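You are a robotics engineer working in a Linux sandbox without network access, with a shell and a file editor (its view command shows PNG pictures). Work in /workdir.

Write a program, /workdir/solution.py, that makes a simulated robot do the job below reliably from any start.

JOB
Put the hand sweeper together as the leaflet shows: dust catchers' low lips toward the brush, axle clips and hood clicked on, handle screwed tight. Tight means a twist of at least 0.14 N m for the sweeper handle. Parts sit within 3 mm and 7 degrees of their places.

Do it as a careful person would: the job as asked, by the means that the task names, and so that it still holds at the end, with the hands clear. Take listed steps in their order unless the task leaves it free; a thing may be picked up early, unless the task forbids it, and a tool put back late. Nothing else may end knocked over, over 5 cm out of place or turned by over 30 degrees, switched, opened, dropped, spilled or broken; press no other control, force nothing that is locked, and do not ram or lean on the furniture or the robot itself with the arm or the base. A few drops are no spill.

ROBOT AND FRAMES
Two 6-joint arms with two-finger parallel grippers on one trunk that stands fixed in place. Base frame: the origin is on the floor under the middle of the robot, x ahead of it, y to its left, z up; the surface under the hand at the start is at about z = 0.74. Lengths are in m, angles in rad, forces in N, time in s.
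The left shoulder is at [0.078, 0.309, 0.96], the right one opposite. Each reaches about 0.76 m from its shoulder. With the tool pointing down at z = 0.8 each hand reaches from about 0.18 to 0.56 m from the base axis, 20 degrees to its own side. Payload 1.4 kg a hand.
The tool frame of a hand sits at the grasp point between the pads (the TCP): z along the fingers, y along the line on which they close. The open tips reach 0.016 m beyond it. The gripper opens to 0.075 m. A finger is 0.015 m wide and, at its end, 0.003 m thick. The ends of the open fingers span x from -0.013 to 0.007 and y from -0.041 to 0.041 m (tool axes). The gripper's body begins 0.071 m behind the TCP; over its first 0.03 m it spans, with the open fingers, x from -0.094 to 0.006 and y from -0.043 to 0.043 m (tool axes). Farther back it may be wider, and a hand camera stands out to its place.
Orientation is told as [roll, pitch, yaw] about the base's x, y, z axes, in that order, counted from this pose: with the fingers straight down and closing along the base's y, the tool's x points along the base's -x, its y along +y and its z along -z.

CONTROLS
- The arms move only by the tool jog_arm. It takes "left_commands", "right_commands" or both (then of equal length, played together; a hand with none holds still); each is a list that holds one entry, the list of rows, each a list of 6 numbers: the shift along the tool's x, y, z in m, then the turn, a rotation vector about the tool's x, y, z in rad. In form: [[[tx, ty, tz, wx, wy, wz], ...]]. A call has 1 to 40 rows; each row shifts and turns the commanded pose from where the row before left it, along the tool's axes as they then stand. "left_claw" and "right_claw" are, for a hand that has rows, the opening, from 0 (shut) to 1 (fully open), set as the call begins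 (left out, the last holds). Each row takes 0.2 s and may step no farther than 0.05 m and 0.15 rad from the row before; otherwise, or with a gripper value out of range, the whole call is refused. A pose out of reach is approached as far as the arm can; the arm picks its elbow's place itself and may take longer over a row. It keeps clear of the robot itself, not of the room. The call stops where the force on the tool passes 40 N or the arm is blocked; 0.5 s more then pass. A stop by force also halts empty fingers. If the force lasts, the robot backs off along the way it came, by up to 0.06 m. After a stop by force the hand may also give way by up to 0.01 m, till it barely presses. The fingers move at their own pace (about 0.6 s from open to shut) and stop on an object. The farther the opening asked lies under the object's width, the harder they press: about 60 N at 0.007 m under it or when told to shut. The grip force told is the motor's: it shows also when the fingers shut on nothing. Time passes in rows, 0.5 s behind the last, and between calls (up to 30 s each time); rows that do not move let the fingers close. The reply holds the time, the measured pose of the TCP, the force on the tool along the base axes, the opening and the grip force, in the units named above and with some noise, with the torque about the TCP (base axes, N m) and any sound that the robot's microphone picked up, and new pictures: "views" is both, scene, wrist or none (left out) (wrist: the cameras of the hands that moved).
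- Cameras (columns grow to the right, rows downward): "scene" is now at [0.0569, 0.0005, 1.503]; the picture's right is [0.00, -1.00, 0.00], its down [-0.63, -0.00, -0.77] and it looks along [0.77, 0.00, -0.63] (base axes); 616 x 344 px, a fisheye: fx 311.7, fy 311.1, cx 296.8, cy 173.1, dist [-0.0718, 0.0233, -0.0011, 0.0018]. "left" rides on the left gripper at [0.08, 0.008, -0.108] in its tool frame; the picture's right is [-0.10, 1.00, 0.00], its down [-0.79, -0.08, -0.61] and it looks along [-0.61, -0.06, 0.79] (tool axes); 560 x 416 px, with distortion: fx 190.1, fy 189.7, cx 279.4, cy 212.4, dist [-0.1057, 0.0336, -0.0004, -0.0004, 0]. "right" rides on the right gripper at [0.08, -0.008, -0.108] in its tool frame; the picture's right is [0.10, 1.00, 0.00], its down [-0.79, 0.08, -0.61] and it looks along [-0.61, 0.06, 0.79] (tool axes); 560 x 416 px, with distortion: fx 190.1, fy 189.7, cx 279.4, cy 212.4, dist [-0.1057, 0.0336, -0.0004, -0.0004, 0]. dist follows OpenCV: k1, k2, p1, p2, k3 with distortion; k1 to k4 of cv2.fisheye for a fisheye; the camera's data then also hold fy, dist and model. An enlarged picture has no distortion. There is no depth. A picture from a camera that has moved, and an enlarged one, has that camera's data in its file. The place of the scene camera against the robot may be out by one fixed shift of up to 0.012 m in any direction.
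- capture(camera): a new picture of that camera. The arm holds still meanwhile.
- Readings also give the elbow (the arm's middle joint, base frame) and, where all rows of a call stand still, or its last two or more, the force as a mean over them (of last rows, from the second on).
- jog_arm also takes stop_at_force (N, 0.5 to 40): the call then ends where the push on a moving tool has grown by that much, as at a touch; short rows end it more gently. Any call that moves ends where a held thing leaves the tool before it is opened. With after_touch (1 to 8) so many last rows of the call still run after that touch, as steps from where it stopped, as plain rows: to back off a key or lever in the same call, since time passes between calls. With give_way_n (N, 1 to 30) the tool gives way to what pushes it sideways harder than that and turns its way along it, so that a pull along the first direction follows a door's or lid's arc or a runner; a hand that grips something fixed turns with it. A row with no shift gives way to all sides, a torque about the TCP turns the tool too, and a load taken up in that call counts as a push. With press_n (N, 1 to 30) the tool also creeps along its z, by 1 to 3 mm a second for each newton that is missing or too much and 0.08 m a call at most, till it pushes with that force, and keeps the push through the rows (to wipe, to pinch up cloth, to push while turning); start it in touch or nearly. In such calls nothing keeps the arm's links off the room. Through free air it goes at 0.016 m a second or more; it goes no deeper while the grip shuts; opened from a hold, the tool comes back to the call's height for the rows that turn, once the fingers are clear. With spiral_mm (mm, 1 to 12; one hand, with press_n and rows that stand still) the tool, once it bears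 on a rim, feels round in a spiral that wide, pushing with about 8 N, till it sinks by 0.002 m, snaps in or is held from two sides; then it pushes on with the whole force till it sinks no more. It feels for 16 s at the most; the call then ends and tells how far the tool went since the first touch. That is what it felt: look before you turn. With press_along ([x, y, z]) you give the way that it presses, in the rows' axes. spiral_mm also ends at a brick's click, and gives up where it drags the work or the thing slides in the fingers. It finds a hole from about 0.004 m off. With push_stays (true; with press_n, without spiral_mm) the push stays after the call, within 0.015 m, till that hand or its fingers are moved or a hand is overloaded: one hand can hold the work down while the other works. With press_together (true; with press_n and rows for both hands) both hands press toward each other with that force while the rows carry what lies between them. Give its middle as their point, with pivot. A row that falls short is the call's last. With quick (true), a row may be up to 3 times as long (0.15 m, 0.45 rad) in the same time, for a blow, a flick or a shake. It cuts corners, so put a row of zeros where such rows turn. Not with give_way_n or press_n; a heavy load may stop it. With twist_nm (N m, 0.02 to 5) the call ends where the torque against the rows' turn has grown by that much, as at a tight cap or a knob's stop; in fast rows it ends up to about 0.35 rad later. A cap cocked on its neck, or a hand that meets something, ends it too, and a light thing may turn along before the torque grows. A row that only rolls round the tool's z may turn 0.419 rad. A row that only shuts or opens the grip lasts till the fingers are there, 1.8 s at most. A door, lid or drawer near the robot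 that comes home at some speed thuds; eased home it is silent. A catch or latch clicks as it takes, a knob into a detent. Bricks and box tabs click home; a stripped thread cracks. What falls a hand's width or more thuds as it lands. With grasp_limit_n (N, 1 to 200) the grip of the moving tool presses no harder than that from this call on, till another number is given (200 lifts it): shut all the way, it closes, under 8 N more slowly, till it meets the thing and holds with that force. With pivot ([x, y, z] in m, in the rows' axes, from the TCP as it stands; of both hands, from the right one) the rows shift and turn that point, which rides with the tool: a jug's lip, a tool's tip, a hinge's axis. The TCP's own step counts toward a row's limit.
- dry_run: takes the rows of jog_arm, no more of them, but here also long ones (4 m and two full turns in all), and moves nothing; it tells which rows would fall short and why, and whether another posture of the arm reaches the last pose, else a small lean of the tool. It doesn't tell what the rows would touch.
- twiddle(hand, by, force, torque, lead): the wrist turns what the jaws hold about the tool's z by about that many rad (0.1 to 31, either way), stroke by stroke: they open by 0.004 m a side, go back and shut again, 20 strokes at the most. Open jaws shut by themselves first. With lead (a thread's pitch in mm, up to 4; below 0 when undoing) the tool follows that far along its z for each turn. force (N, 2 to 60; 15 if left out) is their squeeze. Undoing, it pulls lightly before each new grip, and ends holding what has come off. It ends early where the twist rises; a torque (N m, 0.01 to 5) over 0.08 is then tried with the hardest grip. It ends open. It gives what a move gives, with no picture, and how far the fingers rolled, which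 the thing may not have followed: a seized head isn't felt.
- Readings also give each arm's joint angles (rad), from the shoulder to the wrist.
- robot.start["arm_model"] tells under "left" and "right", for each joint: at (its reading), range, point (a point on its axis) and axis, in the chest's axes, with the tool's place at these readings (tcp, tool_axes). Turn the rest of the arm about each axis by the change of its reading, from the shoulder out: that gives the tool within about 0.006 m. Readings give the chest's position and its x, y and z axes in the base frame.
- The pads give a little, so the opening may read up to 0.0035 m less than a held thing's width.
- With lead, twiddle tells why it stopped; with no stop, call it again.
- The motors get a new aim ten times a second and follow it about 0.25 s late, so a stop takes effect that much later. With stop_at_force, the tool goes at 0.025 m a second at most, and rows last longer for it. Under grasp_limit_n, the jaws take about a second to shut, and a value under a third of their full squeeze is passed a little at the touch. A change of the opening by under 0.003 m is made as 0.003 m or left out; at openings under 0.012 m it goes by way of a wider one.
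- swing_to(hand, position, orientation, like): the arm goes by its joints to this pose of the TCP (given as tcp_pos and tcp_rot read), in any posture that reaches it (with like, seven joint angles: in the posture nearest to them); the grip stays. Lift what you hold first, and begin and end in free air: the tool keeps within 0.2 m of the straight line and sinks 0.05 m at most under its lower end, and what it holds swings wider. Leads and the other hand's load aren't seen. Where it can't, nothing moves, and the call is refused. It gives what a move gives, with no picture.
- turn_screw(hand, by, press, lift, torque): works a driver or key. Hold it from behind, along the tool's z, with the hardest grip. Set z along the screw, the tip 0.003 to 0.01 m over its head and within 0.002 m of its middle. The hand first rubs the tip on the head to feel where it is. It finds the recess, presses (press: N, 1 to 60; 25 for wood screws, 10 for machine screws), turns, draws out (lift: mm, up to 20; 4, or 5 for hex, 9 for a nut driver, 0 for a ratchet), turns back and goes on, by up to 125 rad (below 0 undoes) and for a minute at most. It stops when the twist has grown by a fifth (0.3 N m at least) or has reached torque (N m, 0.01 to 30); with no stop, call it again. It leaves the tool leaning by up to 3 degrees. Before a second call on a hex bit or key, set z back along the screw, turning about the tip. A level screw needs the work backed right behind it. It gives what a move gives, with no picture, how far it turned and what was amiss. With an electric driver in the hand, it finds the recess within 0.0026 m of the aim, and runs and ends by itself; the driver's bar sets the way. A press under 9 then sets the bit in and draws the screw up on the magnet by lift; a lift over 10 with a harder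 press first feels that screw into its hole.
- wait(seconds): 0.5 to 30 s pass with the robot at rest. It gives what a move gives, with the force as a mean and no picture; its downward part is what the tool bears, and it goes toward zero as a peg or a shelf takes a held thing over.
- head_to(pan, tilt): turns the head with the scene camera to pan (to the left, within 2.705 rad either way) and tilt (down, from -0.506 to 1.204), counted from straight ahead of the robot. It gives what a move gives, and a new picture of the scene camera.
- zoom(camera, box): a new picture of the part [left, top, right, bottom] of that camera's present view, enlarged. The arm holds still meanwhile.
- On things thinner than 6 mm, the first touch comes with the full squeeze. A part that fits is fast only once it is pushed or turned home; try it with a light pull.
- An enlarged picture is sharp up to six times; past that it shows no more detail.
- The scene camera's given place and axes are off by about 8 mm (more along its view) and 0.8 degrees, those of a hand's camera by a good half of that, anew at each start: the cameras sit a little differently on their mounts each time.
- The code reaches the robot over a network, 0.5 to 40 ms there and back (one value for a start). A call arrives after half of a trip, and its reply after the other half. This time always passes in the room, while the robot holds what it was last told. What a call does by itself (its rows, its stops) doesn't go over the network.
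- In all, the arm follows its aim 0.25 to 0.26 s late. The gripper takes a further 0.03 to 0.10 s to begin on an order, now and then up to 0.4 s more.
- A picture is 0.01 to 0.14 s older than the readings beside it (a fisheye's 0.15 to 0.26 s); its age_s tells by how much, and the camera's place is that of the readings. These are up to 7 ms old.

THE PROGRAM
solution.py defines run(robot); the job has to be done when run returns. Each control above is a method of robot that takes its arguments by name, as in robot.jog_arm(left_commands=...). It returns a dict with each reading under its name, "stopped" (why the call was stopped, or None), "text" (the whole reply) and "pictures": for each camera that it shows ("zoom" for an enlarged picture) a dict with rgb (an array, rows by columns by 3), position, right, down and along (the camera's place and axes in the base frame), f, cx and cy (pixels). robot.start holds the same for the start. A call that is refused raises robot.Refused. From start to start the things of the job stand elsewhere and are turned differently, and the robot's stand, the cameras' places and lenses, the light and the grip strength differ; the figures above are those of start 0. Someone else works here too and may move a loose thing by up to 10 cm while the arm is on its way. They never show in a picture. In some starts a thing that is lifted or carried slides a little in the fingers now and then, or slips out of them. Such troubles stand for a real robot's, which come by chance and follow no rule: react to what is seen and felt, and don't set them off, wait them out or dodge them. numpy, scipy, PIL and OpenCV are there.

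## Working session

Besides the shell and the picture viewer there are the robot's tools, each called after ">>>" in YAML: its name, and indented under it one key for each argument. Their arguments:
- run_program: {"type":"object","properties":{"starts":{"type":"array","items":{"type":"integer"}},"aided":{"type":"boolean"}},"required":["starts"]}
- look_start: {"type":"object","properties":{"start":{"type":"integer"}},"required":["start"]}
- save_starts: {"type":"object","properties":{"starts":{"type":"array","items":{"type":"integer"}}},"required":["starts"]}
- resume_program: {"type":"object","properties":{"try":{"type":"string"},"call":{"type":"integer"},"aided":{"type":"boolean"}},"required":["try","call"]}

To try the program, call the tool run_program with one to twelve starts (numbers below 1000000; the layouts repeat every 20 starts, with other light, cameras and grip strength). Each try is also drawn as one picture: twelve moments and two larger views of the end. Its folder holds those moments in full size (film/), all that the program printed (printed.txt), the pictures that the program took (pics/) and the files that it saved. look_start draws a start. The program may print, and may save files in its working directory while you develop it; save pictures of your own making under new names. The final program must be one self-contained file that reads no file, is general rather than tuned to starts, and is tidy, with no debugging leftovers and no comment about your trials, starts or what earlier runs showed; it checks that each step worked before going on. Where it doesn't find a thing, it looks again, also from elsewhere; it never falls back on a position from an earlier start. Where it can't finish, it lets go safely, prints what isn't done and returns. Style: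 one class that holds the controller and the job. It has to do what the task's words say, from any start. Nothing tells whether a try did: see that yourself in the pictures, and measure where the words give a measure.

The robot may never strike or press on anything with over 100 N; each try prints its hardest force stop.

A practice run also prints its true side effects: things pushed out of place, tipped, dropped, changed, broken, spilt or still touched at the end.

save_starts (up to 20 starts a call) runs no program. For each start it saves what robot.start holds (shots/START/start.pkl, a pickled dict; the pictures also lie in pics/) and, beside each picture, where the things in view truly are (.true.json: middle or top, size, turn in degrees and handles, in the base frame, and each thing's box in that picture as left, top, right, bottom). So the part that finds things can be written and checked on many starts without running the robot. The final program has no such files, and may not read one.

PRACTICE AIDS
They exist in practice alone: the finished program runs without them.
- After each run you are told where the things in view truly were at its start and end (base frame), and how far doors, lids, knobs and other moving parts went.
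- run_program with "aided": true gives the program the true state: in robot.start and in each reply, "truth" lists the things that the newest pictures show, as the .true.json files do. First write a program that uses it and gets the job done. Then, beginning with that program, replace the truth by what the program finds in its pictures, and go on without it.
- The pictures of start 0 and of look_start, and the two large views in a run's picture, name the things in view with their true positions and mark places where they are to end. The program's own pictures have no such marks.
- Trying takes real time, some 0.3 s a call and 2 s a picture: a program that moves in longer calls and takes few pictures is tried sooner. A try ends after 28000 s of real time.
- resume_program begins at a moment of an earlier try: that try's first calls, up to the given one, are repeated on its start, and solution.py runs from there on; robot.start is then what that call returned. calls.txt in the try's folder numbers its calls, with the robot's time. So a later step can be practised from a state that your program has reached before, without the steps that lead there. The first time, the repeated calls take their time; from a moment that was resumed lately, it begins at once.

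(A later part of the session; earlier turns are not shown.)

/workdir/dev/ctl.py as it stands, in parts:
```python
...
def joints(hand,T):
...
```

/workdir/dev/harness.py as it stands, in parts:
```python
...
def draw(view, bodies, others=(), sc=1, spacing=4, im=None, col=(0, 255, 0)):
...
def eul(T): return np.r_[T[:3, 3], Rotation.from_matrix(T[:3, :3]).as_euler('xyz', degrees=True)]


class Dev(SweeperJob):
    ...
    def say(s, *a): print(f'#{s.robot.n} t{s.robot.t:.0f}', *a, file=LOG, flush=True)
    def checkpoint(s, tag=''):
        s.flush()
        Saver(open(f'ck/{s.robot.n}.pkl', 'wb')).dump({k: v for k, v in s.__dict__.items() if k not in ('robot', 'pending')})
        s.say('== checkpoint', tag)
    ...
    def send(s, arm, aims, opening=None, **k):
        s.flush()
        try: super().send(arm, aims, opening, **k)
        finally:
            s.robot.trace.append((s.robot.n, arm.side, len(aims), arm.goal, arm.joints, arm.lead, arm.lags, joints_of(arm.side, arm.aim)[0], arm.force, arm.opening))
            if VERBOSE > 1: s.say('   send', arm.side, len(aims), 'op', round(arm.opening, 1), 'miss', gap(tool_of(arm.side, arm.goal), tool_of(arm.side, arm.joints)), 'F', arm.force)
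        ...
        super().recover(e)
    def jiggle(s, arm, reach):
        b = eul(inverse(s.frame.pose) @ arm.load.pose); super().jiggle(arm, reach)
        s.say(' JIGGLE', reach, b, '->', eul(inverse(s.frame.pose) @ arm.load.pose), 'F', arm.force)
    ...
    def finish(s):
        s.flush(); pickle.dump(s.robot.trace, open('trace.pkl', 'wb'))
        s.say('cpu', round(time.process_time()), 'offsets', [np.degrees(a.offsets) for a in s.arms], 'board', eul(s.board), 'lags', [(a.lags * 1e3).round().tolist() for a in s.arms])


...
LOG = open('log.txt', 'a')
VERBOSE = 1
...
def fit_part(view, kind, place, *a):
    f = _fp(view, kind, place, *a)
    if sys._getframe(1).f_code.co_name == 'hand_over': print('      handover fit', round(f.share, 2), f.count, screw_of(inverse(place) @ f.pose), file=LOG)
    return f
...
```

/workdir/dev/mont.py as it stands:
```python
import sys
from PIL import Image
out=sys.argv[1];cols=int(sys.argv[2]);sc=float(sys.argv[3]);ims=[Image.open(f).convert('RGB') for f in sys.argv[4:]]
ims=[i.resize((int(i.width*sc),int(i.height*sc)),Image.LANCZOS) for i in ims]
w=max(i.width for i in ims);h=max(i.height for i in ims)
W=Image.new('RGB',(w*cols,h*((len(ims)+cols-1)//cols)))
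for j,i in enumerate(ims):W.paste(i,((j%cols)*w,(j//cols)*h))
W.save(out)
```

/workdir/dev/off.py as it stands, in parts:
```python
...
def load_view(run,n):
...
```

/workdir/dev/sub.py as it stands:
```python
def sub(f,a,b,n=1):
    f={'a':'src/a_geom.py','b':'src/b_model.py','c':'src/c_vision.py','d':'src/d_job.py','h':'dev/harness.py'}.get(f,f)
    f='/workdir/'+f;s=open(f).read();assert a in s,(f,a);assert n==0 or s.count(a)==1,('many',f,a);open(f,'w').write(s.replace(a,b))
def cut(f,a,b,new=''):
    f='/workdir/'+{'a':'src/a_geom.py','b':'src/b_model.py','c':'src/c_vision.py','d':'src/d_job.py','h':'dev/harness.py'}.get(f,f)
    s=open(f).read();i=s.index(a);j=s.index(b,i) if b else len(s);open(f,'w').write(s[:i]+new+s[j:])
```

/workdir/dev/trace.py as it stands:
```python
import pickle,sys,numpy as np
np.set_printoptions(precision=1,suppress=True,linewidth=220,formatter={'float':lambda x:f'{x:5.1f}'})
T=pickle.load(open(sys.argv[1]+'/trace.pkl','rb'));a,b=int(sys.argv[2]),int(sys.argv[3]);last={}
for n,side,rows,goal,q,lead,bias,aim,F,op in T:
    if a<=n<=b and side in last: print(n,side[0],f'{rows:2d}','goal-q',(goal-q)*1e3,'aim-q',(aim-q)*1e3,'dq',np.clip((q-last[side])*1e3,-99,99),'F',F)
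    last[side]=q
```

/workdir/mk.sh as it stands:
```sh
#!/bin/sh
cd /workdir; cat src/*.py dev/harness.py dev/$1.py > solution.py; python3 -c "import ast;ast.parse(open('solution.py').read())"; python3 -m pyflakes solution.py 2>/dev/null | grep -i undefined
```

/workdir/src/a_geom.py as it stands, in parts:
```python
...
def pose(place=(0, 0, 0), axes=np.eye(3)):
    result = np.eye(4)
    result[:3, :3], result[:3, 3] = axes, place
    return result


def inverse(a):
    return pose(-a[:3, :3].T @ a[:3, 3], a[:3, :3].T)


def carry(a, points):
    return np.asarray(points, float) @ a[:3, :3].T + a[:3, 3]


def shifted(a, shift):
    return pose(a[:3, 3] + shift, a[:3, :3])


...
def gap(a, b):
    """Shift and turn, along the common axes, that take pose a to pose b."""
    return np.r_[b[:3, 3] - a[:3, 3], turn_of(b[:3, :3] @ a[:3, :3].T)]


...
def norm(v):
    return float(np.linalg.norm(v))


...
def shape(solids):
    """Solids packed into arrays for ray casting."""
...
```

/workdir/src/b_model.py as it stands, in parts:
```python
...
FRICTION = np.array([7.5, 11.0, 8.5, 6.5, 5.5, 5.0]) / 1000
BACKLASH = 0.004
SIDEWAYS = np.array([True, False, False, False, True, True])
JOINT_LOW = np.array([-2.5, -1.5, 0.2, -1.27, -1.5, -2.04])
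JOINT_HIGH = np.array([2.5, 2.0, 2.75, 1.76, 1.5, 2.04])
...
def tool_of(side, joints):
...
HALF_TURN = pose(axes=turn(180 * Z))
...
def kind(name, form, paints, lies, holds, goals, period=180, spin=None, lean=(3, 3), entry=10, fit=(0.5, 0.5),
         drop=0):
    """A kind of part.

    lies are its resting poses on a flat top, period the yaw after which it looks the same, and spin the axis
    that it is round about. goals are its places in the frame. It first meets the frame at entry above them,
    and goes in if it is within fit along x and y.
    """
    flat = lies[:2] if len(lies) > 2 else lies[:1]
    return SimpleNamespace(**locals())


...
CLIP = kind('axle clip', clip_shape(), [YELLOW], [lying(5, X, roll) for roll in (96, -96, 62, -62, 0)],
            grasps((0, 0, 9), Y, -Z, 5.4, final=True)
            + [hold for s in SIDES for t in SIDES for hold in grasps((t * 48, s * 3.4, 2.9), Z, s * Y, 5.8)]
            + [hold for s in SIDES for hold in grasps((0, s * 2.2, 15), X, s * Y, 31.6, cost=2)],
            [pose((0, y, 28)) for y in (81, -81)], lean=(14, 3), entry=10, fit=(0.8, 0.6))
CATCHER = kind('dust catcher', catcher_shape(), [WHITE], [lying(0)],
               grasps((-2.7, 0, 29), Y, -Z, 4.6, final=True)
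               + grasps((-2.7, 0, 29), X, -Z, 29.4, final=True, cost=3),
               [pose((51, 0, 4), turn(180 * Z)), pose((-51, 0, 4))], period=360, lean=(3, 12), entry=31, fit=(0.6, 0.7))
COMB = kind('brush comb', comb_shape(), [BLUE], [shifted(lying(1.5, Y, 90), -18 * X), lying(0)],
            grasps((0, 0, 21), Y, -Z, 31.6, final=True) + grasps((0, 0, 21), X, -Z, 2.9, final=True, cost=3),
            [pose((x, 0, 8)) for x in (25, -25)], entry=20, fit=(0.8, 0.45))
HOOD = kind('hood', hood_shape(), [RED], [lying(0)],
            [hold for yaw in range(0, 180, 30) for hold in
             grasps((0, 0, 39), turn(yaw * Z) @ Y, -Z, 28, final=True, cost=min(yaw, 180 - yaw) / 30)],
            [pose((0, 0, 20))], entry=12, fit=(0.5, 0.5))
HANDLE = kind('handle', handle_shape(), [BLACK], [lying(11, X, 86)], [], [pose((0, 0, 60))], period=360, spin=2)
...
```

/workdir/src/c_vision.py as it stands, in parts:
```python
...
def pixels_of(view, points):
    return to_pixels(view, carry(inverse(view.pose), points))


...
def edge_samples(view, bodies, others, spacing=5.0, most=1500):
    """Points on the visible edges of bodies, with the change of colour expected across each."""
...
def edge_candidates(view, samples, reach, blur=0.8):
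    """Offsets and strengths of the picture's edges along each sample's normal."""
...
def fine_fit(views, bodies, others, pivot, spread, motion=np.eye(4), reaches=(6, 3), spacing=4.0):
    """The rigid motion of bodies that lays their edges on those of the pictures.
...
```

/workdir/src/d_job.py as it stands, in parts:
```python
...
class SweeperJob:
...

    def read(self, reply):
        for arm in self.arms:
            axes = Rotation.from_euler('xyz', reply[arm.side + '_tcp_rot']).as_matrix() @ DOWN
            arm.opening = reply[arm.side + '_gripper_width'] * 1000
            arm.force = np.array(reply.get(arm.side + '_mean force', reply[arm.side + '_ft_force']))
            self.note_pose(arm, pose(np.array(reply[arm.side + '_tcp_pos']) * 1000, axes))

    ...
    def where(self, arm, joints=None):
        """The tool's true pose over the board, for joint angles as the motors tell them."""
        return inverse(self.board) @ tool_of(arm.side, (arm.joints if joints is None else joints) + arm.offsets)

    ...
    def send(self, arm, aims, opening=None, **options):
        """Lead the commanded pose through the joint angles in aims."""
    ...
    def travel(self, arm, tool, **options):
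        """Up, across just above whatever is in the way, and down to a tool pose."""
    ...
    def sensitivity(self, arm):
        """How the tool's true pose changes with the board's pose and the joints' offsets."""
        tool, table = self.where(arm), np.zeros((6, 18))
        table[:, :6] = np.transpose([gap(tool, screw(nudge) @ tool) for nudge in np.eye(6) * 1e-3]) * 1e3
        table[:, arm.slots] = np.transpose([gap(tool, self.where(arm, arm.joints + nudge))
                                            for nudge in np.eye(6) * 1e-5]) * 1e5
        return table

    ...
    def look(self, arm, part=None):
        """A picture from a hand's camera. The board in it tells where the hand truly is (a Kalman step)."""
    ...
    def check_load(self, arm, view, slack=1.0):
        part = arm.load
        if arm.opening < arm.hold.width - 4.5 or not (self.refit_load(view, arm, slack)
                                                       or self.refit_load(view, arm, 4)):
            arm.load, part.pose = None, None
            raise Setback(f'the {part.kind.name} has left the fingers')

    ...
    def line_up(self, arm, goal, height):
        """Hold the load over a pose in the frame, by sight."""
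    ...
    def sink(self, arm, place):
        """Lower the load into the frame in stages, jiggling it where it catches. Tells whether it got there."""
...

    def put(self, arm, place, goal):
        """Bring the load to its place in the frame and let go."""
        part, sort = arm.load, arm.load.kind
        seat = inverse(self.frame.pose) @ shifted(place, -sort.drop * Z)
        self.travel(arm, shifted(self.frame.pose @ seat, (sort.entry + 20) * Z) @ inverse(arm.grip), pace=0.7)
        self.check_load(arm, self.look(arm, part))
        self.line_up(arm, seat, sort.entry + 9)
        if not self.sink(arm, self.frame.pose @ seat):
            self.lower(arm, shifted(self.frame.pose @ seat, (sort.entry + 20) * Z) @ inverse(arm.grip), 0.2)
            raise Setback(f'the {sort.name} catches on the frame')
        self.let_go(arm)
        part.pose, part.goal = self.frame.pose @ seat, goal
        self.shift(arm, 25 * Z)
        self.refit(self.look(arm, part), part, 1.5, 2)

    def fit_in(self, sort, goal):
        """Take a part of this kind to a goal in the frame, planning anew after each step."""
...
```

```bash
cd /workdir; cat runs/015_start0/log.txt | cut -c1-220;  cd runs/015_start0/ov; python3 /workdir/dev/mont.py /tmp/m.jpg 3 0.6 $(ls *.jpg | tail -9)
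```

```text
#120 t0 plan axle clip (13.5, 'right', 'pass', array([ -48.99, -147.33,  116.94,   64.73,   -2.87,  168.7 ])) cpu 0.1
#120 t0 plan axle clip (15.2, 'right', 'pass', array([ -48.99, -147.33,  116.94,  -24.4 ,  -28.64,  -71.24])) cpu 0.1
#120 t0 PICK right axle clip [ 121.8  -190.31    5.05   95.34    1.49   91.13] tool [ -1.81 -34.65   2.16]
#123 t163  look right [(0.83, 288)] at [ 116.21 -195.12  117.45] surprise [-14.2   -4.59  -6.68  -0.81   2.05   1.29]
#124 t163  look right [(0.99, 147)] at [ 116.06 -195.19  117.36] surprise [-0.16 -0.08 -0.09 -0.07 -0.1   0.02]
#124 t163   find axle clip [(0.84, 198), (0.83, 203)] [ 121.74 -190.2     5.23   95.49    0.38   91.96]
#126 t165  look right [(0.93, 131)] at [ 132.64 -191.82   42.02] surprise [ 1.63 -1.47 -0.79 -0.17 -0.09 -0.22]
#126 t165   refit axle clip [(0.69, 310)] [ 122.05 -190.02    5.08   95.33    0.1    92.2 ] by [ 0.31  0.18 -0.15  0.3  -0.16  0.24]
#127 t168  GRIP miss [-0.23 -1.34 -0.03 -0.01  0.08  0.19]
#130 t170  look right [(0.96, 125)] at [ 128.47 -191.67   40.74] surprise [-0.67  0.11 -1.86 -0.03  0.12  0.01]
#130 t170   load [(0.85, 311)] in frame [  79.25 -192.11   28.22   96.1     0.43   92.35] by [-0.45 -0.    1.01 -0.12  0.05  0.26] op 30.8
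#130 t170 plan axle clip (8.0, 'right', 'pass', array([ -53.06, -151.53,  115.75,   64.65,   -2.92,  167.98])) cpu 0.0
#132 t177  look right [(0.91, 521)] at [ -49.24 -154.57  129.44] surprise [ 1.81 -2.74  0.33  0.03  0.73  0.02]
#132 t177   load [(0.73, 335)] in frame [ -90.78 -155.78  114.17   65.59   -3.71  167.37] by [-0.15 -0.13  0.07 -0.32  0.08 -0.17] op 30.8
#134 t182  look left [(0.9, 544)] at [-34.23 -63.95 155.26] surprise [-0.46  1.47 -0.06  0.2   0.05  0.2 ]
      handover fit 0.95 67 [-0.71 -0.94 -1.52 -1.16  0.49  0.06]
#136 t184  look left [(0.93, 470)] at [ -46.02 -110.59  135.97] surprise [-0.89 -0.07 -0.27 -0.06  0.03 -0.16]
      handover fit 0.86 97 [-0.49 -0.16 -0.23 -0.34  0.06  0.18]
#138 t185  look left [(0.93, 473)] at [ -46.09 -114.36  132.36] surprise [-0.44 -0.09 -0.16 -0.09 -0.01 -0.12]
      handover fit 0.81 101 [-0.04  0.   -0.08 -0.06  0.14  0.03]
#139 t187  GRIP miss [ 0.62  0.82  0.16 -0.2  -0.05 -0.29]
#140 t189  LET GO at [ -90.91 -157.9   112.67   64.3    -4.06  167.83] F [ 2.04  0.51 -0.97]
#144 t196  look left [(0.98, 353)] at [ -51.69 -133.9   123.69] surprise [-0.62  0.27 -0.21 -0.07 -0.04 -0.06]
#144 t196   load [(0.75, 108)] in frame [ -90.32 -157.74  112.26   62.97   -4.09  168.34] by [ 1.45 -0.04  0.12  1.26 -0.26  0.46] op 5.1
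#144 t196 plan axle clip (0.0, 'left', 'put', array([  39.96,   81.01,   27.99,   -0.01,    0.02, -179.97])) cpu 0.0
#144 t196 == checkpoint before put
#144 t196 cpu 6 offsets [array([ 1.3 , -0.36,  1.12,  2.86,  0.93,  4.26]), array([ 0.11,  0.88, -0.44,  1.82,  1.28,  1.23])] board [459.9  155.11 747.31   0.09   0.14   1.07] lags [[[-9.0, -13.0, -12.0, -6.0, -8.0, -7.
```

View /tmp/m.jpg

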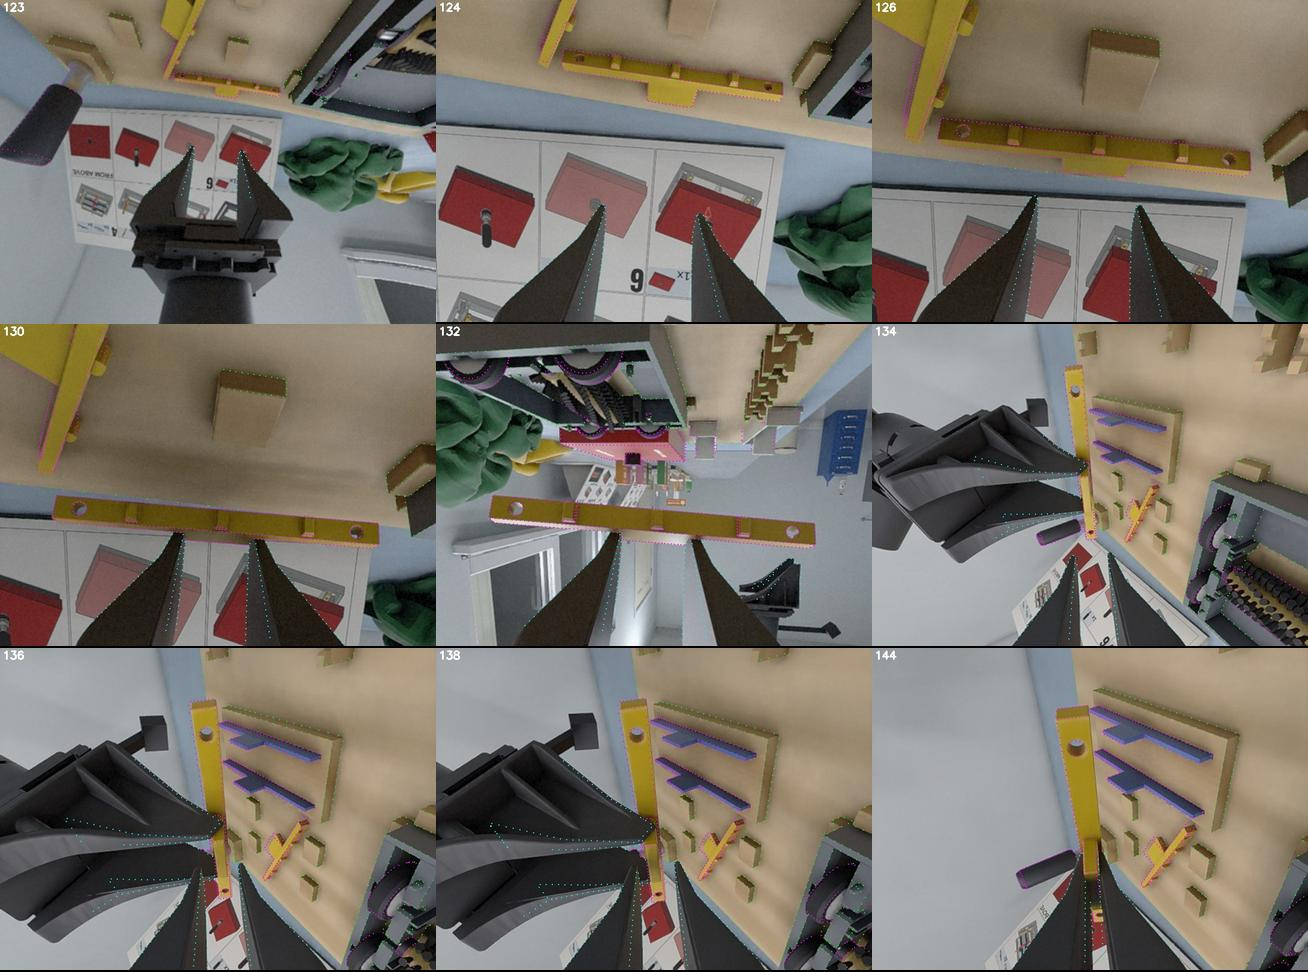

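```bash
cd /workdir; python3 - <<'E'
exec(open('dev/sub.py').read())
sub('h',"arm.force, arm.opening))","arm.force, arm.opening, s.robot.last.get(arm.side + '_wrist_torque')))")
sub('dev/trace.py',"aim,F,op in T","aim,F,op,*_ in T")
E
cat > dev/t3.py <<'E'
def jac(side,q,point):
    T=tool_of(side,q);loc=carry(inverse(T),point);J=[]
    for n in np.eye(6)*1e-5:
        U=tool_of(side,q+n);J.append(np.r_[(carry(U,loc)-point)/1000,np.radians(gap(T,U)[3:])]/1e-5)
    return np.array(J).T
def run(robot):
    j=Dev(robot,'/workdir/runs/015_start0/ck/144.pkl')
    try:
        arm=j.left;part=arm.load;sort=CLIP;seat=CLIP.goals[0]@HALF_TURN
        j.travel(arm, shifted(j.frame.pose @ seat, (sort.entry + 20) * Z) @ inverse(arm.grip), pace=0.7)
        j.check_load(arm, j.look(arm, part))
        j.line_up(arm, seat, sort.entry + 9)
        j.say('sink',j.sink(arm, j.frame.pose @ seat),eul(inverse(j.frame.pose)@part.pose))
        j.check_load(arm, j.look(arm, part))
        j.checkpoint('sunk')
        K=np.array([80,80,80,10,10,10.])
        q=arm.joints.copy()
        J=jac('left',q,carry(j.board@part.pose,[0,0,0]))
        for F in (3,6,10,14,18,22,26,30):
            tau=J.T@np.r_[0,0,-F,0,0,0]
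            j.send(arm,[q+tau/K]*3)
            j.say('F',F,'tau',tau,'force',arm.force,'M',j.robot.last['left_wrist_torque'],'dq',(arm.joints-q)*1e3,'at',eul(inverse(j.frame.pose)@part.pose))
            print(j.robot.last['text'],file=LOG) if F==10 else None
        j.check_load(arm, j.look(arm, part))
        j.send(arm,[q]*3)
        j.check_load(arm, j.look(arm, part))
    finally:j.finish()
E
./mk.sh t3
```

```text
(no output)
```

>>> resume_program:
  try: "015_start0"
  call: 144

```text
start 0: the program ran to its end; ended at 222 s after 22 calls; force stops 0; side effects: sweeper clip1 is still touched; picture: runs/016_start0/film.png
truly, at the start (base frame, m): brush roller middle [0.352, -0.117, 0.769], turned 0.0 degrees; sweeper wheel middle [0.362, 0.238, 0.769], turned 0.0 degrees; sweeper wheel middle [0.362, 0.178, 0.769], turned 0.0 degrees; sweeper wheel middle [0.362, 0.118, 0.769], turned 0.0 degrees; sweeper wheel middle [0.362, 0.058, 0.769], turned 0.0 degrees; brush comb middle [0.417, -0.117, 0.769], turned -90.0 degrees; brush comb middle [0.457, -0.117, 0.769], turned -90.0 degrees; dust catcher middle [0.331, 0.354, 0.772], turned 84.0 degrees; dust catcher middle [0.422, 0.423, 0.772], turned -90.0 degrees; axle clip middle [0.538, -0.096, 0.753], turned -118.0 degrees; axle clip middle [0.604, -0.042, 0.753], turned 2.0 degrees; sweeper hood middle [0.544, 0.423, 0.777], turned -90.0 degrees; sweeper handle middle [0.597, -0.217, 0.82], turned -90.0 degrees; sweeper work board middle [0.472, 0.148, 0.756], turned -90.0 degrees; sweeper frame middle [0.512, 0.148, 0.766], turned -90.0 degrees
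truly, at the end (base frame, m): brush roller middle [0.512, 0.148, 0.77], turned 0.0 degrees; sweeper wheel middle [0.548, 0.242, 0.77], turned 0.0 degrees; sweeper wheel middle [0.476, 0.241, 0.77], turned 0.0 degrees; sweeper wheel middle [0.548, 0.054, 0.77], turned 0.0 degrees; sweeper wheel middle [0.476, 0.054, 0.77], turned 0.0 degrees; brush comb middle [0.417, -0.117, 0.769], turned -90.0 degrees; brush comb middle [0.457, -0.117, 0.769], turned -90.0 degrees; dust catcher middle [0.331, 0.354, 0.772], turned 84.0 degrees; dust catcher middle [0.422, 0.423, 0.772], turned -90.0 degrees; axle clip middle [0.538, -0.097, 0.753], turned -119.0 degrees; axle clip middle [0.512, 0.229, 0.788], turned -90.0 degrees; sweeper hood middle [0.544, 0.423, 0.777], turned -90.0 degrees; sweeper handle middle [0.597, -0.217, 0.82], turned -90.0 degrees; sweeper frame middle [0.512, 0.148, 0.766], turned -90.0 degrees; sweeper work board middle [0.472, 0.148, 0.756], turned -90.0 degrees; staff t-shirt middle [0.769, 0.254, 0.786], its own corners (two of the hem, then the upper outer ends) [[0.671, 0.296, 0.742], [0.702, 0.278, 0.741], [0.671, 0.215, 0.771], [0.673, 0.228, 0.744]], the middle of its top edge [0.827, 0.233, 0.819], 12% lying open
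```

```bash
cd /workdir; cat runs/016_start0/log.txt | cut -c1-260;  cd runs/016_start0/ov; python3 /workdir/dev/mont.py /tmp/m.jpg 3 0.6 $(ls *.jpg | tail -6)
```

```text
#146 t201  look left [(0.85, 405)] at [33.16 80.06 84.85] surprise [ 0.8  -1.84  0.74 -0.39 -0.25 -0.16]
#146 t201   load [(0.73, 127)] in frame [ -0.55  79.49  60.15  -0.08  -0.24 179.53] by [-0.87  0.19  0.88  0.21  0.42 -0.2 ] op 5.1
#150 t204  look left [(0.9, 443)] at [31.91 82.15 69.17] surprise [-0.23  0.15 -0.43 -0.01  0.01 -0.02]
#150 t204   frame [40.    0.01 -0.01  0.02 -0.01  0.04]
#150 t204   load [(0.82, 126)] in frame [  -2.23   81.81   44.86   -0.48   -0.48 -179.95] by [-0.45 -0.01  0.42 -0.04  0.27  0.1 ] op 5.1
#154 t209 sink True [  0.63  80.94  29.51  -0.22   0.49 179.97]
#155 t209  look left [(0.9, 444)] at [33.89 81.3  53.78] surprise [-0.47 -0.1   0.07 -0.06  0.03 -0.04]
#155 t209   load [(0.85, 130)] in frame [ -0.59  80.81  30.26   0.01   0.12 179.89] by [-0.73 -0.01  0.68 -0.17  0.33 -0.04] op 5.1
#155 t209 == checkpoint sunk
#156 t211 F 3 tau [ 0.    1.27  0.79  0.14 -0.02  0.01] force [2.06 0.4  3.62] M [-0.03, 0.03, -0.02] dq [ 0.   -0.39 -0.24 -0.36  0.72  0.46] at [ -0.31  80.88  30.5   -0.01   0.18 179.93]
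#157 t212 F 6 tau [ 0.    2.53  1.58  0.27 -0.05  0.02] force [ 2.29 -0.41  5.78] M [0.01, 0.03, -0.01] dq [ 0.    0.31  1.28 -0.64 -0.1   1.29] at [ -0.98  80.79  29.82   0.03   0.07 179.96]
#158 t214 F 10 tau [ 0.    4.22  2.63  0.45 -0.08  0.03] force [-0.22 -0.05  9.61] M [0.05, -0.06, -0.01] dq [ 0.    2.24  4.85 -6.31 -1.9   1.74] at [ -1.3   80.47  28.33   0.13   0.06 179.95]
time_s: 213.5
left_tcp_pos: [0.5067, 0.2266, 0.8033]
left_tcp_rot: [-0.012, -0.414, -0.073]
left_ft_force: [-0.8, 0.2, 10.2]
left_mean force: [-0.22, -0.05, 9.61]
left_wrist_torque: [0.05, -0.06, -0.01]
left_gripper_width: 0.0051
left_finger_force: 60.4
left_joint angles: [0.164, 0.649, 0.0, 1.698, 0.38, 1.595, 0.084]
left_elbow: [0.2371, 0.271, 1.17]
right_tcp_pos: [0.266, -0.2989, 0.9835]
right_tcp_rot: [-0.016, -0.035, -0.03]
right_ft_force: [-1.2, 0.6, -0.8]
right_mean force: [-0.74, 0.39, -0.92]
right_wrist_torque: [0.05, -0.02, 0.04]
right_gripper_width: 0.0449
right_finger_force: 0.1
right_joint angles: [0.01, -0.117, 0.0, 1.915, 1.309, 1.588, 0.04]
right_elbow: [0.049, -0.3, 1.2219]
left joints allow a turn about the tool's z of: [2.094, -1.92]
chest position: [-0.0001, -0.0, 0.96]
chest axes: [[1.0, 0.0, 0.0002], [0.0, 1.0, 0.0001], [-0.0002, -0.0001, 1.0]]
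head pan, tilt: [0.25, 1.002]
#159 t215 F 14 tau [ 0.    5.91  3.68  0.63 -0.12  0.05] force [ 1.82  0.22 12.89] M [0.03, 0.07, 0.02] dq [ 0.    4.1   5.27 -6.58 -1.94  2.1 ] at [ -1.73  80.52  27.46   0.12  -0.06 179.97]
#160 t216 F 18 tau [ 0.    7.6   4.73  0.81 -0.15  0.06] force [ 2.79 -0.44 15.7 ] M [0.07, 0.33, 0.04] dq [ 0.    5.05  7.73 -6.2  -4.83  0.93] at [ -3.05  80.23  26.39   0.22  -0.29 179.85]
#161 t217 F 22 tau [ 0.    9.29  5.78  0.99 -0.18  0.07] force [ 2.81  0.12 19.09] M [0.11, 0.42, 0.01] dq [ 0.    8.5   6.92 -1.85 -5.16  1.75] at [ -4.51  80.36  24.95   0.19  -0.69 179.88]
#162 t218 F 26 tau [ 0.   10.98  6.83  1.17 -0.21  0.08] force [ 2.61 -0.09 21.53] M [0.11, 0.55, -0.04] dq [ 0.    9.33 13.31 -3.07 -5.19  3.08] at [ -6.86  80.68  23.01   0.16  -1.03 179.95]
      #163 jog_arm {'heard': 'snap'}
#163 t219 F 30 tau [ 0.   12.67  7.88  1.35 -0.25  0.1 ] force [ 2.46 -0.12 24.95] M [0.2, 0.54, -0.1] dq [ 0.   17.15  9.4  -1.16 -7.54  3.66] at [ -7.35  80.28  20.68   0.24  -1.38 179.94]
#164 t219  look left [(0.16, 521), (0.86, 386)] at [33.68 81.71 52.66] surprise [ 5.93  0.85  8.33 -0.07 -1.43  0.08]
#164 t219   load [(0.83, 127)] in frame [ -0.96  81.06  29.13   0.25  -0.47 179.93] by [-0.13 -0.04 -0.    0.06  0.51 -0.09] op 5.1
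#166 t222  look left [(0.11, 425), (0.85, 489)] at [33.7  81.65 52.78] surprise [-5.95 -0.47 -9.34  0.05  1.37 -0.02]
#166 t222   load [(0.82, 130)] in frame [ -0.83  81.13  29.23  -0.04  -0.27 179.85] by [ 0.01  0.03 -0.05  0.03  0.07  0.04] op 5.1
#166 t222 cpu 5 offsets [array([ 1.3 , -0.5 ,  1.44,  2.28,  0.66,  4.3 ]), array([ 0.16,  0.88, -0.41,  1.82,  1.27,  1.24])] board [459.17 155.16 747.29   0.07   0.16   1.11] lags [[[-9.0, -13.0, -12.0, -9.0, -8.0, -7.0], [8.0, 13.0, 6.0, 7.0, 5.0, 5.0]], [[
```

View /tmp/m.jpg

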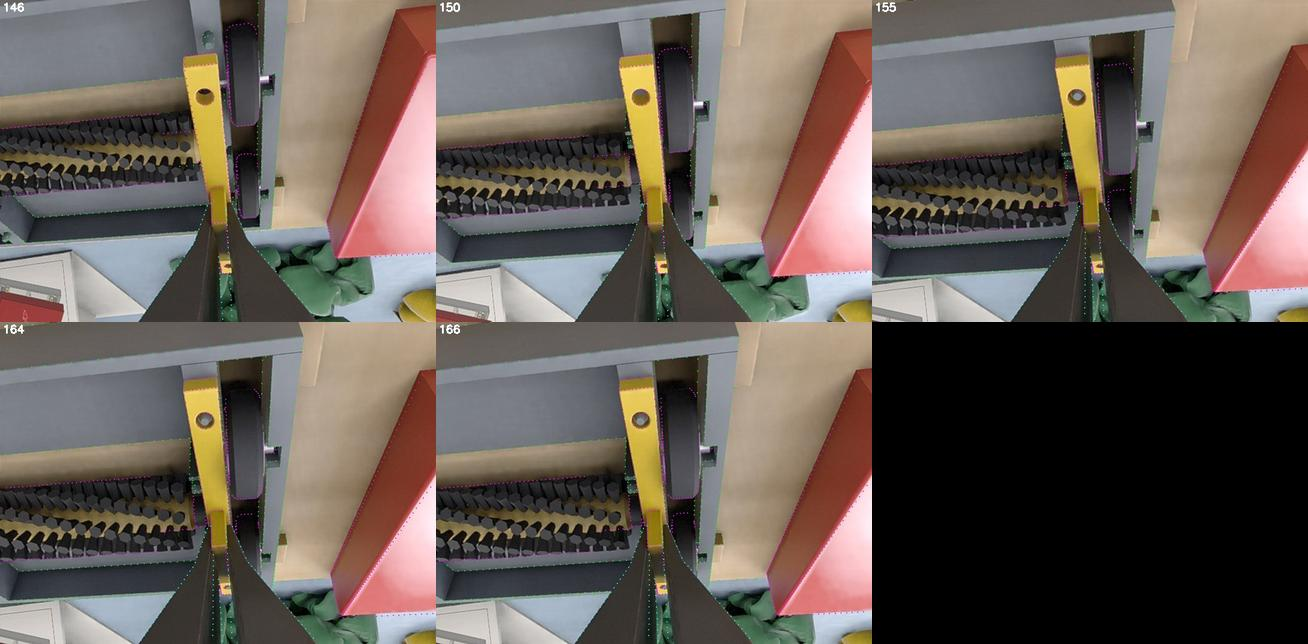

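```bash
cd /workdir; python3 - <<'E'
exec(open('dev/sub.py').read())
sub('b',"BACKLASH = 0.004\n","BACKLASH = 0.004\nSTIFFNESS = np.array([80.0, 80.0, 80.0, 10.0, 10.0, 10.0])\n")
sub('b',"""         drop=0):""","""         drop=0, clicks=False):""")
sub('b',"lean=(14, 3), entry=10, fit=(0.8, 0.6))","lean=(14, 3), entry=10, fit=(0.8, 0.6), clicks=True)")
sub('b',"[pose((0, 0, 20))], entry=12, fit=(0.5, 0.5))","[pose((0, 0, 20))], entry=12, fit=(0.5, 0.5), clicks=True)")
sub('d',"""    def read(self, reply):
""","""    def read(self, reply):
        self.heard = reply.get('heard') or ''
""")
sub('d',"""    def put(self, arm, place, goal):""",'''    def press(self, arm):
        """Push the load straight down, harder and harder, till it clicks. Tells whether it did.

        The joints are springs: an aim that lies beyond them by their share of the push gives a straight push.
        """
        start, table = arm.joints, self.sensitivity(arm)[:, arm.slots]
        lever = arm.load.pose[:3, 3] - self.where(arm)[:3, 3]
        per_newton = -(table[2] + np.cross(np.radians(table[3:].T), lever)[:, 2]) / 1000 / STIFFNESS
        push, clicked = 8.0, False
        while not clicked and push < 55 and norm(arm.force) < 37:
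            push += min(6, 38.5 - norm(arm.force))
            self.send(arm, [start + push * per_newton] * 2)
            clicked = 'snap' in self.heard or 'click' in self.heard
        self.send(arm, [start + share * push * per_newton for share in (0.6, 0.3, 0.1, 0)])
        arm.goal, arm.lead = start, np.zeros(6)
        return clicked

    def put(self, arm, place, goal):''')
sub('d',"""        if not self.sink(arm, self.frame.pose @ seat):
""","""        if not self.sink(arm, self.frame.pose @ seat) or sort.clicks and not self.press(arm):
""")
sub('h',"""    def jiggle(s, arm, reach):""","""    def press(s, arm):
        global VERBOSE
        s.say(' PRESS from', eul(inverse(s.frame.pose) @ arm.load.pose)); n = len(s.robot.trace)
        try: return super().press(arm)
        finally: s.say(' pressed', [t[8].round().tolist() for t in s.robot.trace[n:]], eul(inverse(s.frame.pose) @ arm.load.pose))
    def jiggle(s, arm, reach):""")
E
cat > dev/t2.py <<'E'
def run(robot):
    j=Dev(robot,'/workdir/runs/015_start0/ck/144.pkl')
    try:
        for k in (CLIP,CATCHER,COMB,HOOD):
            for g in k.goals:
                j.fit_in(k,g);j.checkpoint(k.name)
    finally:j.finish()
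E
./mk.sh t2
```

```text
(no output)
```

>>> resume_program:
  try: "015_start0"
  call: 144

```text
start 0: the program crashed; ended at 251 s after 32 calls; force stops 0; side effects: none; picture: runs/017_start0/film.png
truly, at the start (base frame, m): brush roller middle [0.352, -0.117, 0.769], turned 0.0 degrees; sweeper wheel middle [0.362, 0.238, 0.769], turned 0.0 degrees; sweeper wheel middle [0.362, 0.178, 0.769], turned 0.0 degrees; sweeper wheel middle [0.362, 0.118, 0.769], turned 0.0 degrees; sweeper wheel middle [0.362, 0.058, 0.769], turned 0.0 degrees; brush comb middle [0.417, -0.117, 0.769], turned -90.0 degrees; brush comb middle [0.457, -0.117, 0.769], turned -90.0 degrees; dust catcher middle [0.331, 0.354, 0.772], turned 84.0 degrees; dust catcher middle [0.422, 0.423, 0.772], turned -90.0 degrees; axle clip middle [0.538, -0.096, 0.753], turned -118.0 degrees; axle clip middle [0.604, -0.042, 0.753], turned 2.0 degrees; sweeper hood middle [0.544, 0.423, 0.777], turned -90.0 degrees; sweeper handle middle [0.597, -0.217, 0.82], turned -90.0 degrees; sweeper work board middle [0.472, 0.148, 0.756], turned -90.0 degrees; sweeper frame middle [0.512, 0.148, 0.766], turned -90.0 degrees
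truly, at the end (base frame, m): brush roller middle [0.512, 0.148, 0.77], turned 0.0 degrees; sweeper wheel middle [0.476, 0.242, 0.77], turned 0.0 degrees; sweeper wheel middle [0.548, 0.054, 0.77], turned 0.0 degrees; sweeper wheel middle [0.476, 0.054, 0.77], turned 0.0 degrees; brush comb middle [0.417, -0.117, 0.769], turned -90.0 degrees; brush comb middle [0.457, -0.117, 0.769], turned -90.0 degrees; dust catcher middle [0.331, 0.354, 0.772], turned 84.0 degrees; dust catcher middle [0.422, 0.423, 0.772], turned -90.0 degrees; axle clip middle [0.538, -0.097, 0.753], turned -119.0 degrees; axle clip middle [0.512, 0.229, 0.788], turned -90.0 degrees; sweeper hood middle [0.544, 0.423, 0.777], turned -90.0 degrees; sweeper handle middle [0.597, -0.217, 0.82], turned -90.0 degrees; hand sweeper leaflet middle [0.777, -0.131, 0.873], turned -82.0 degrees; sweeper work board middle [0.472, 0.148, 0.756], turned -90.0 degrees; sweeper frame middle [0.512, 0.148, 0.766], turned -90.0 degrees; staff t-shirt middle [0.769, 0.254, 0.786], its own corners (two of the hem, then the upper outer ends) [[0.671, 0.296, 0.742], [0.702, 0.278, 0.741], [0.671, 0.215, 0.771], [0.673, 0.228, 0.744]], the middle of its top edge [0.827, 0.233, 0.819], 12% lying open
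Traceback (most recent call last):
  File "solution.py", line 1516, in run
    j.fit_in(k,g);j.checkpoint(k.name)
    ~~~~~~~~^^^^^
  File "solution.py", line 1339, in fit_in
    self.pick(arm, part, route.first.hold)
    ~~~~~~~~~^^^^^^^^^^^^^^^^^^^^^^^^^^^^^
  File "solution.py", line 1474, in pick
    return super().pick(arm, part, hold)
           ~~~~~~~~~~~~^^^^^^^^^^^^^^^^^
  File "solution.py", line 1197, in pick
    self.find_again(view, part)
    ~~~~~~~~~~~~~~~^^^^^^^^^^^^
  File "solution.py", line 1463, in find_again
    try: super().find_again(view, part)
         ~~~~~~~~~~~~~~~~~~^^^^^^^^^^^^
  File "solution.py", line 1048, in find_again
    fits += filter(None, [spot(view, sort, bodies)])
                          ~~~~^^^^^^^^^^^^^^^^^^^^
  File "solution.py", line 740, in spot
    for place in sightings(view, kind, bodies)[:60]:
                 ~~~~~~~~~^^^^^^^^^^^^^^^^^^^^
  File "solution.py", line 711, in sightings
    found.append((score / math.sqrt(image.sum()), score / image.sum(), place))
                  ~~~~~~^~~~~~~~~~~~~~~~~~~~~~~~
ZeroDivisionError: float division by zero
```

```bash
cd /workdir; grep -v " look \| frame \[40\| frame \[39" runs/017_start0/log.txt | cut -c1-200
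```

```text
#144 t0 plan axle clip (0.0, 'left', 'put', array([  39.96,   81.01,   27.99,   -0.01,    0.02, -179.97])) cpu 0.0
#146 t201   load [(0.72, 129)] in frame [  0.03  79.52  60.18   0.05   0.09 179.7 ] by [-0.7   0.2   0.72  0.25  0.34 -0.18] op 5.1
#148 t203   load [(0.76, 131)] in frame [ -1.58  80.87  46.95   0.06  -0.2  179.83] by [-0.32  0.02  0.32  0.01  0.2   0.04] op 5.1
#151 t207  PRESS from [   0.86   80.89   29.37   -0.02   -0.02 -179.95]
      #153 jog_arm {'heard': 'snap'}
#154 t211  pressed [[2.0, -0.0, 12.0], [4.0, -0.0, 18.0], [-2.0, -0.0, 2.0]] [   0.26   81.38   29.17   -0.13   -0.01 -179.91]
#154 t211  LET GO at [   0.26   81.38   29.17   -0.13   -0.01 -179.91] F [-1.7 -0.4  1.8]
#157 t213   refit axle clip [(0.9, 152)] [  39.4    81.06   28.94    0.43   -0.31 -179.85] by [-0.55  0.05  0.96 -0.44  0.33  0.11]
#157 t213 == checkpoint axle clip
#157 t213 plan axle clip (16.5, 'right', 'pass', array([ -53.  , -153.82,  117.58,  -24.37,  -28.71,  -72.04])) cpu 0.1
#157 t213 PICK right axle clip [  67.47 -235.34    4.67  -78.27   -0.22  151.66] tool [-15.12 -38.78 -18.69]
#160 t222   find axle clip [(0.58, 91), (0.57, 81), (0.56, 94), (0.48, 143), (0.39, 139), (0.11, 120), (0.46, 128)] None
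#160 t222 SETBACK the axle clip is not where it was
#164 t227 plan axle clip (13.7, 'right', 'pass', array([ -52.41, -153.34,  117.46,  -24.38,  -28.69,  -71.99])) cpu 0.1
#164 t227 PICK right axle clip [  67.3  -235.73    5.21  -79.87   -0.52  151.36] tool [-13.03 -38.74 -20.3 ]
#166 t234   find axle clip [(0.55, 154), (0.57, 97), (0.55, 103), (0.58, 142), (0.57, 152), (0.07, 152), (0.56, 154)] [  66.57 -234.98    5.32  -78.59    1.45  151.26]
#168 t236   refit axle clip [(0.35, 153)] [  66.57 -234.98    5.32  -78.59    1.45  151.26] by [0. 0. 0. 0. 0. 0.]
#168 t236   find axle clip [(0.43, 178), (0.41, 176)] None
#168 t236 SETBACK the axle clip is not where it was
#172 t242 plan axle clip (13.6, 'right', 'pass', array([ -51.92, -152.76,  117.24,  -24.39,  -28.69,  -71.97])) cpu 0.1
#172 t242 PICK right axle clip [  67.33 -235.75    5.21  -79.94   -0.59  151.37] tool [-12.93 -38.68 -20.36]
#174 t248   find axle clip [(0.58, 150), (0.53, 97), (0.56, 100), (0.62, 133), (0.58, 154), (0.56, 154)] [  67.27 -235.24    4.48  -79.12    1.68  151.21]
#176 t251   refit axle clip [(0.3, 127)] [  67.27 -235.24    4.48  -79.12    1.68  151.21] by [0. 0. 0. 0. 0. 0.]
#176 t251   find axle clip [(0.41, 175)] [  67.27 -235.24    4.48  -79.12    1.68  151.21]
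#176 t251 cpu 14 offsets [array([ 1.07, -0.39,  1.28,  2.45,  0.61,  4.35]), array([ 0.42,  0.66, -0.59,  1.93,  1.3 ,  1.44])] board [458.97 153.81 747.81   0.04   0.15   1.01] lags [[[-9.0, -13.0, -
```

```bash
cd /workdir; cat > /tmp/a.py <<'E'
exec(open('/workdir/dev/off.py').read())
true=pose((71.0,-235.2,5.2),Rotation.from_euler('xyz',(-96.3,0,151.8),degrees=True).as_matrix())
ims=[]
for run,n in (('017_start0',160),('017_start0',166),('017_start0',168),('014_start0',124)):
    v=load_view(run,n);B=[b for b in v.bodies if not(b[0] is CLIP.form and norm(b[1][:2,3]-[69,-235])<8)]
    f=fit_part(v,CLIP,true,B,1,1);print(n,f.share,f.count,eul(f.pose))
    im=(255*(v.rgb/255)**.8).astype(np.uint8)[:,:,::-1]
    px=pixels_of(v,carry(f.pose,CLIP.form.dots));lo=np.maximum(px.min(0)-15,0).astype(int);hi=(px.max(0)+15).astype(int)
    sc=min(600/(hi-lo)[0],420/(hi-lo)[1])
    d=draw(v,[(CLIP.form,f.pose)],B+v.hidden_by,sc=sc,col=(255,0,0))
    d=d[int(lo[1]*sc):int(hi[1]*sc),int(lo[0]*sc):int(hi[0]*sc)];cv2.imwrite(f'/tmp/c{n}.png',d);ims.append(f'/tmp/c{n}.png')
os.system('python3 dev/mont.py /tmp/m.jpg 2 1 '+' '.join(ims))
E
python3 /tmp/a.py
```

```text
160 0.39477001048333116 140 [  71.1  -234.82    5.24  -96.3     0.12  151.73]
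166 0.6649168699974005 93 [  70.34 -236.17    5.23  -96.12    0.04  151.25]
168 0.364291137731596 180 [  71.15 -234.81    5.16  -96.04    0.05  151.9 ]
124 0.6050252846884402 190 [  71.19 -235.09    5.22  -96.08    0.03  151.73]
```

View /tmp/m.jpg

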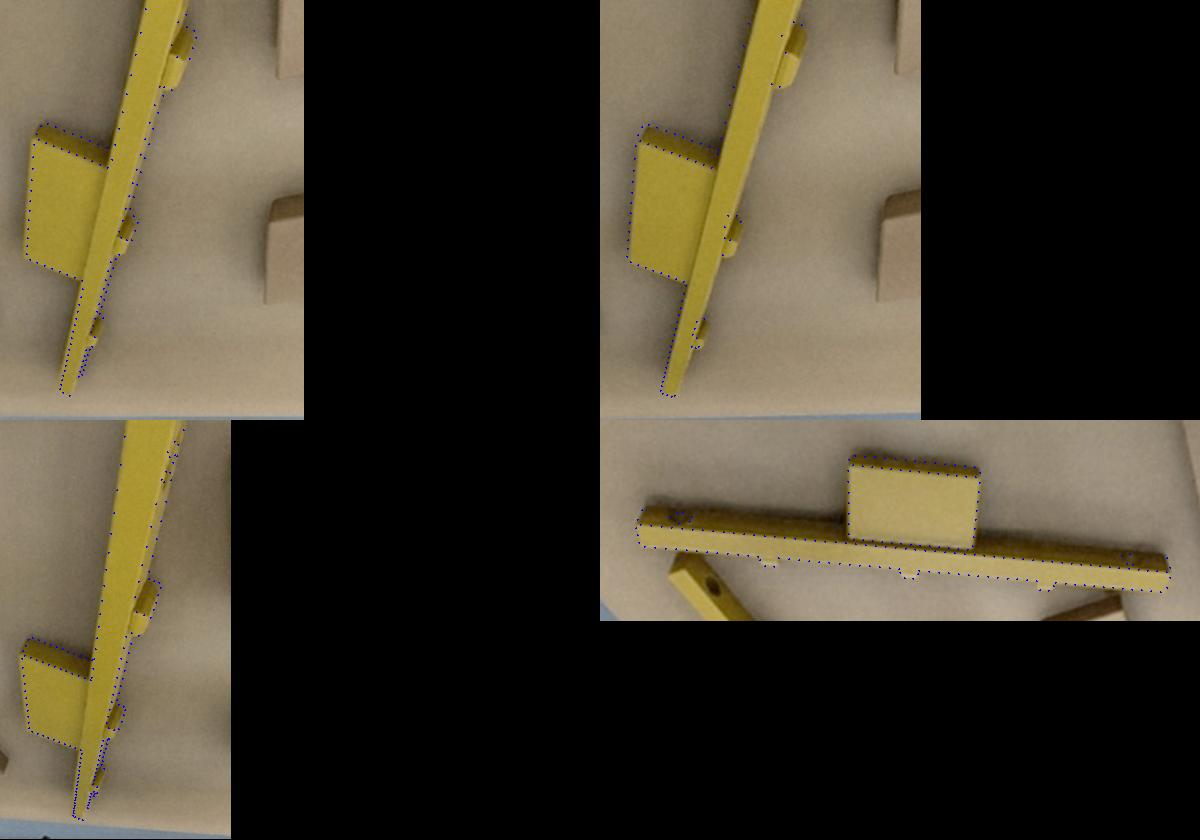

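```bash
cd /workdir; cat >> dev/off.py <<'E'
def matched(v,form,T,B,name,size=(600,600),pad=15):
    s=edge_samples(v,[(form,T)],B+v.hidden_by,4.0);o,st=edge_candidates(v,s,3)
    ok=((np.abs(o)<1.2)&(st>0.3)).any(1)
    px=pixels_of(v,carry(T,form.dots));lo=np.maximum(px.min(0)-pad,0).astype(int);hi=np.minimum(px.max(0)+pad,v.size).astype(int)
    sc=min(size[0]/(hi-lo)[0],size[1]/(hi-lo)[1])
    im=draw(v,[],sc=sc)
    for u,k,w in zip(s.pixels,ok,s.weight):cv2.circle(im,tuple(((u+.5)*sc*16-8).astype(int)),int(8+20*w),(0,200,0) if k else (0,0,255),-1,cv2.LINE_AA,4)
    cv2.imwrite(name,im[int(lo[1]*sc):int(hi[1]*sc),int(lo[0]*sc):int(hi[0]*sc)]);return name
def hcat(files,out='/tmp/m.jpg'):
    ims=[cv2.imread(f) for f in files];h=max(i.shape[0] for i in ims)
    cv2.imwrite(out,np.hstack([np.pad(i,((0,h-i.shape[0]),(0,4),(0,0))) for i in ims]))
E
cat > /tmp/a.py <<'E'
exec(open('/workdir/dev/off.py').read())
true=pose((70.3,-236.2,5.2),Rotation.from_euler('xyz',(-96.3,0,151.3),degrees=True).as_matrix())
ims=[]
for run,n in (('017_start0',160),('017_start0',166),('017_start0',168)):
    v=load_view(run,n);B=[b for b in v.bodies if not(b[0] is CLIP.form and norm(b[1][:2,3]-[69,-235])<8)]
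    f=fine_fit([v],[(CLIP.form,true)],B,true,[.5,.5,.5,1,1,1],reaches=(2,2));print(n,f.share,f.count,eul(f.motion@true),v.size,v.focal)
    ims.append(matched(v,CLIP.form,f.motion@true,B,f'/tmp/c{n}.png',(500,900)))
hcat(ims)
E
python3 /tmp/a.py
```

```text
160 0.4097403881699721 136 [  70.24 -236.41    5.21  -95.94   -0.1   150.83] [560 414] [277.9 277.9]
166 0.6503138595595088 93 [  70.28 -236.32    5.23  -96.1    -0.05  150.97] [560 414] [277.8 277.8]
168 0.3532216737670474 178 [  70.37 -236.2     5.24  -95.99   -0.1   150.74] [560 414] [279.2 279.2]
```

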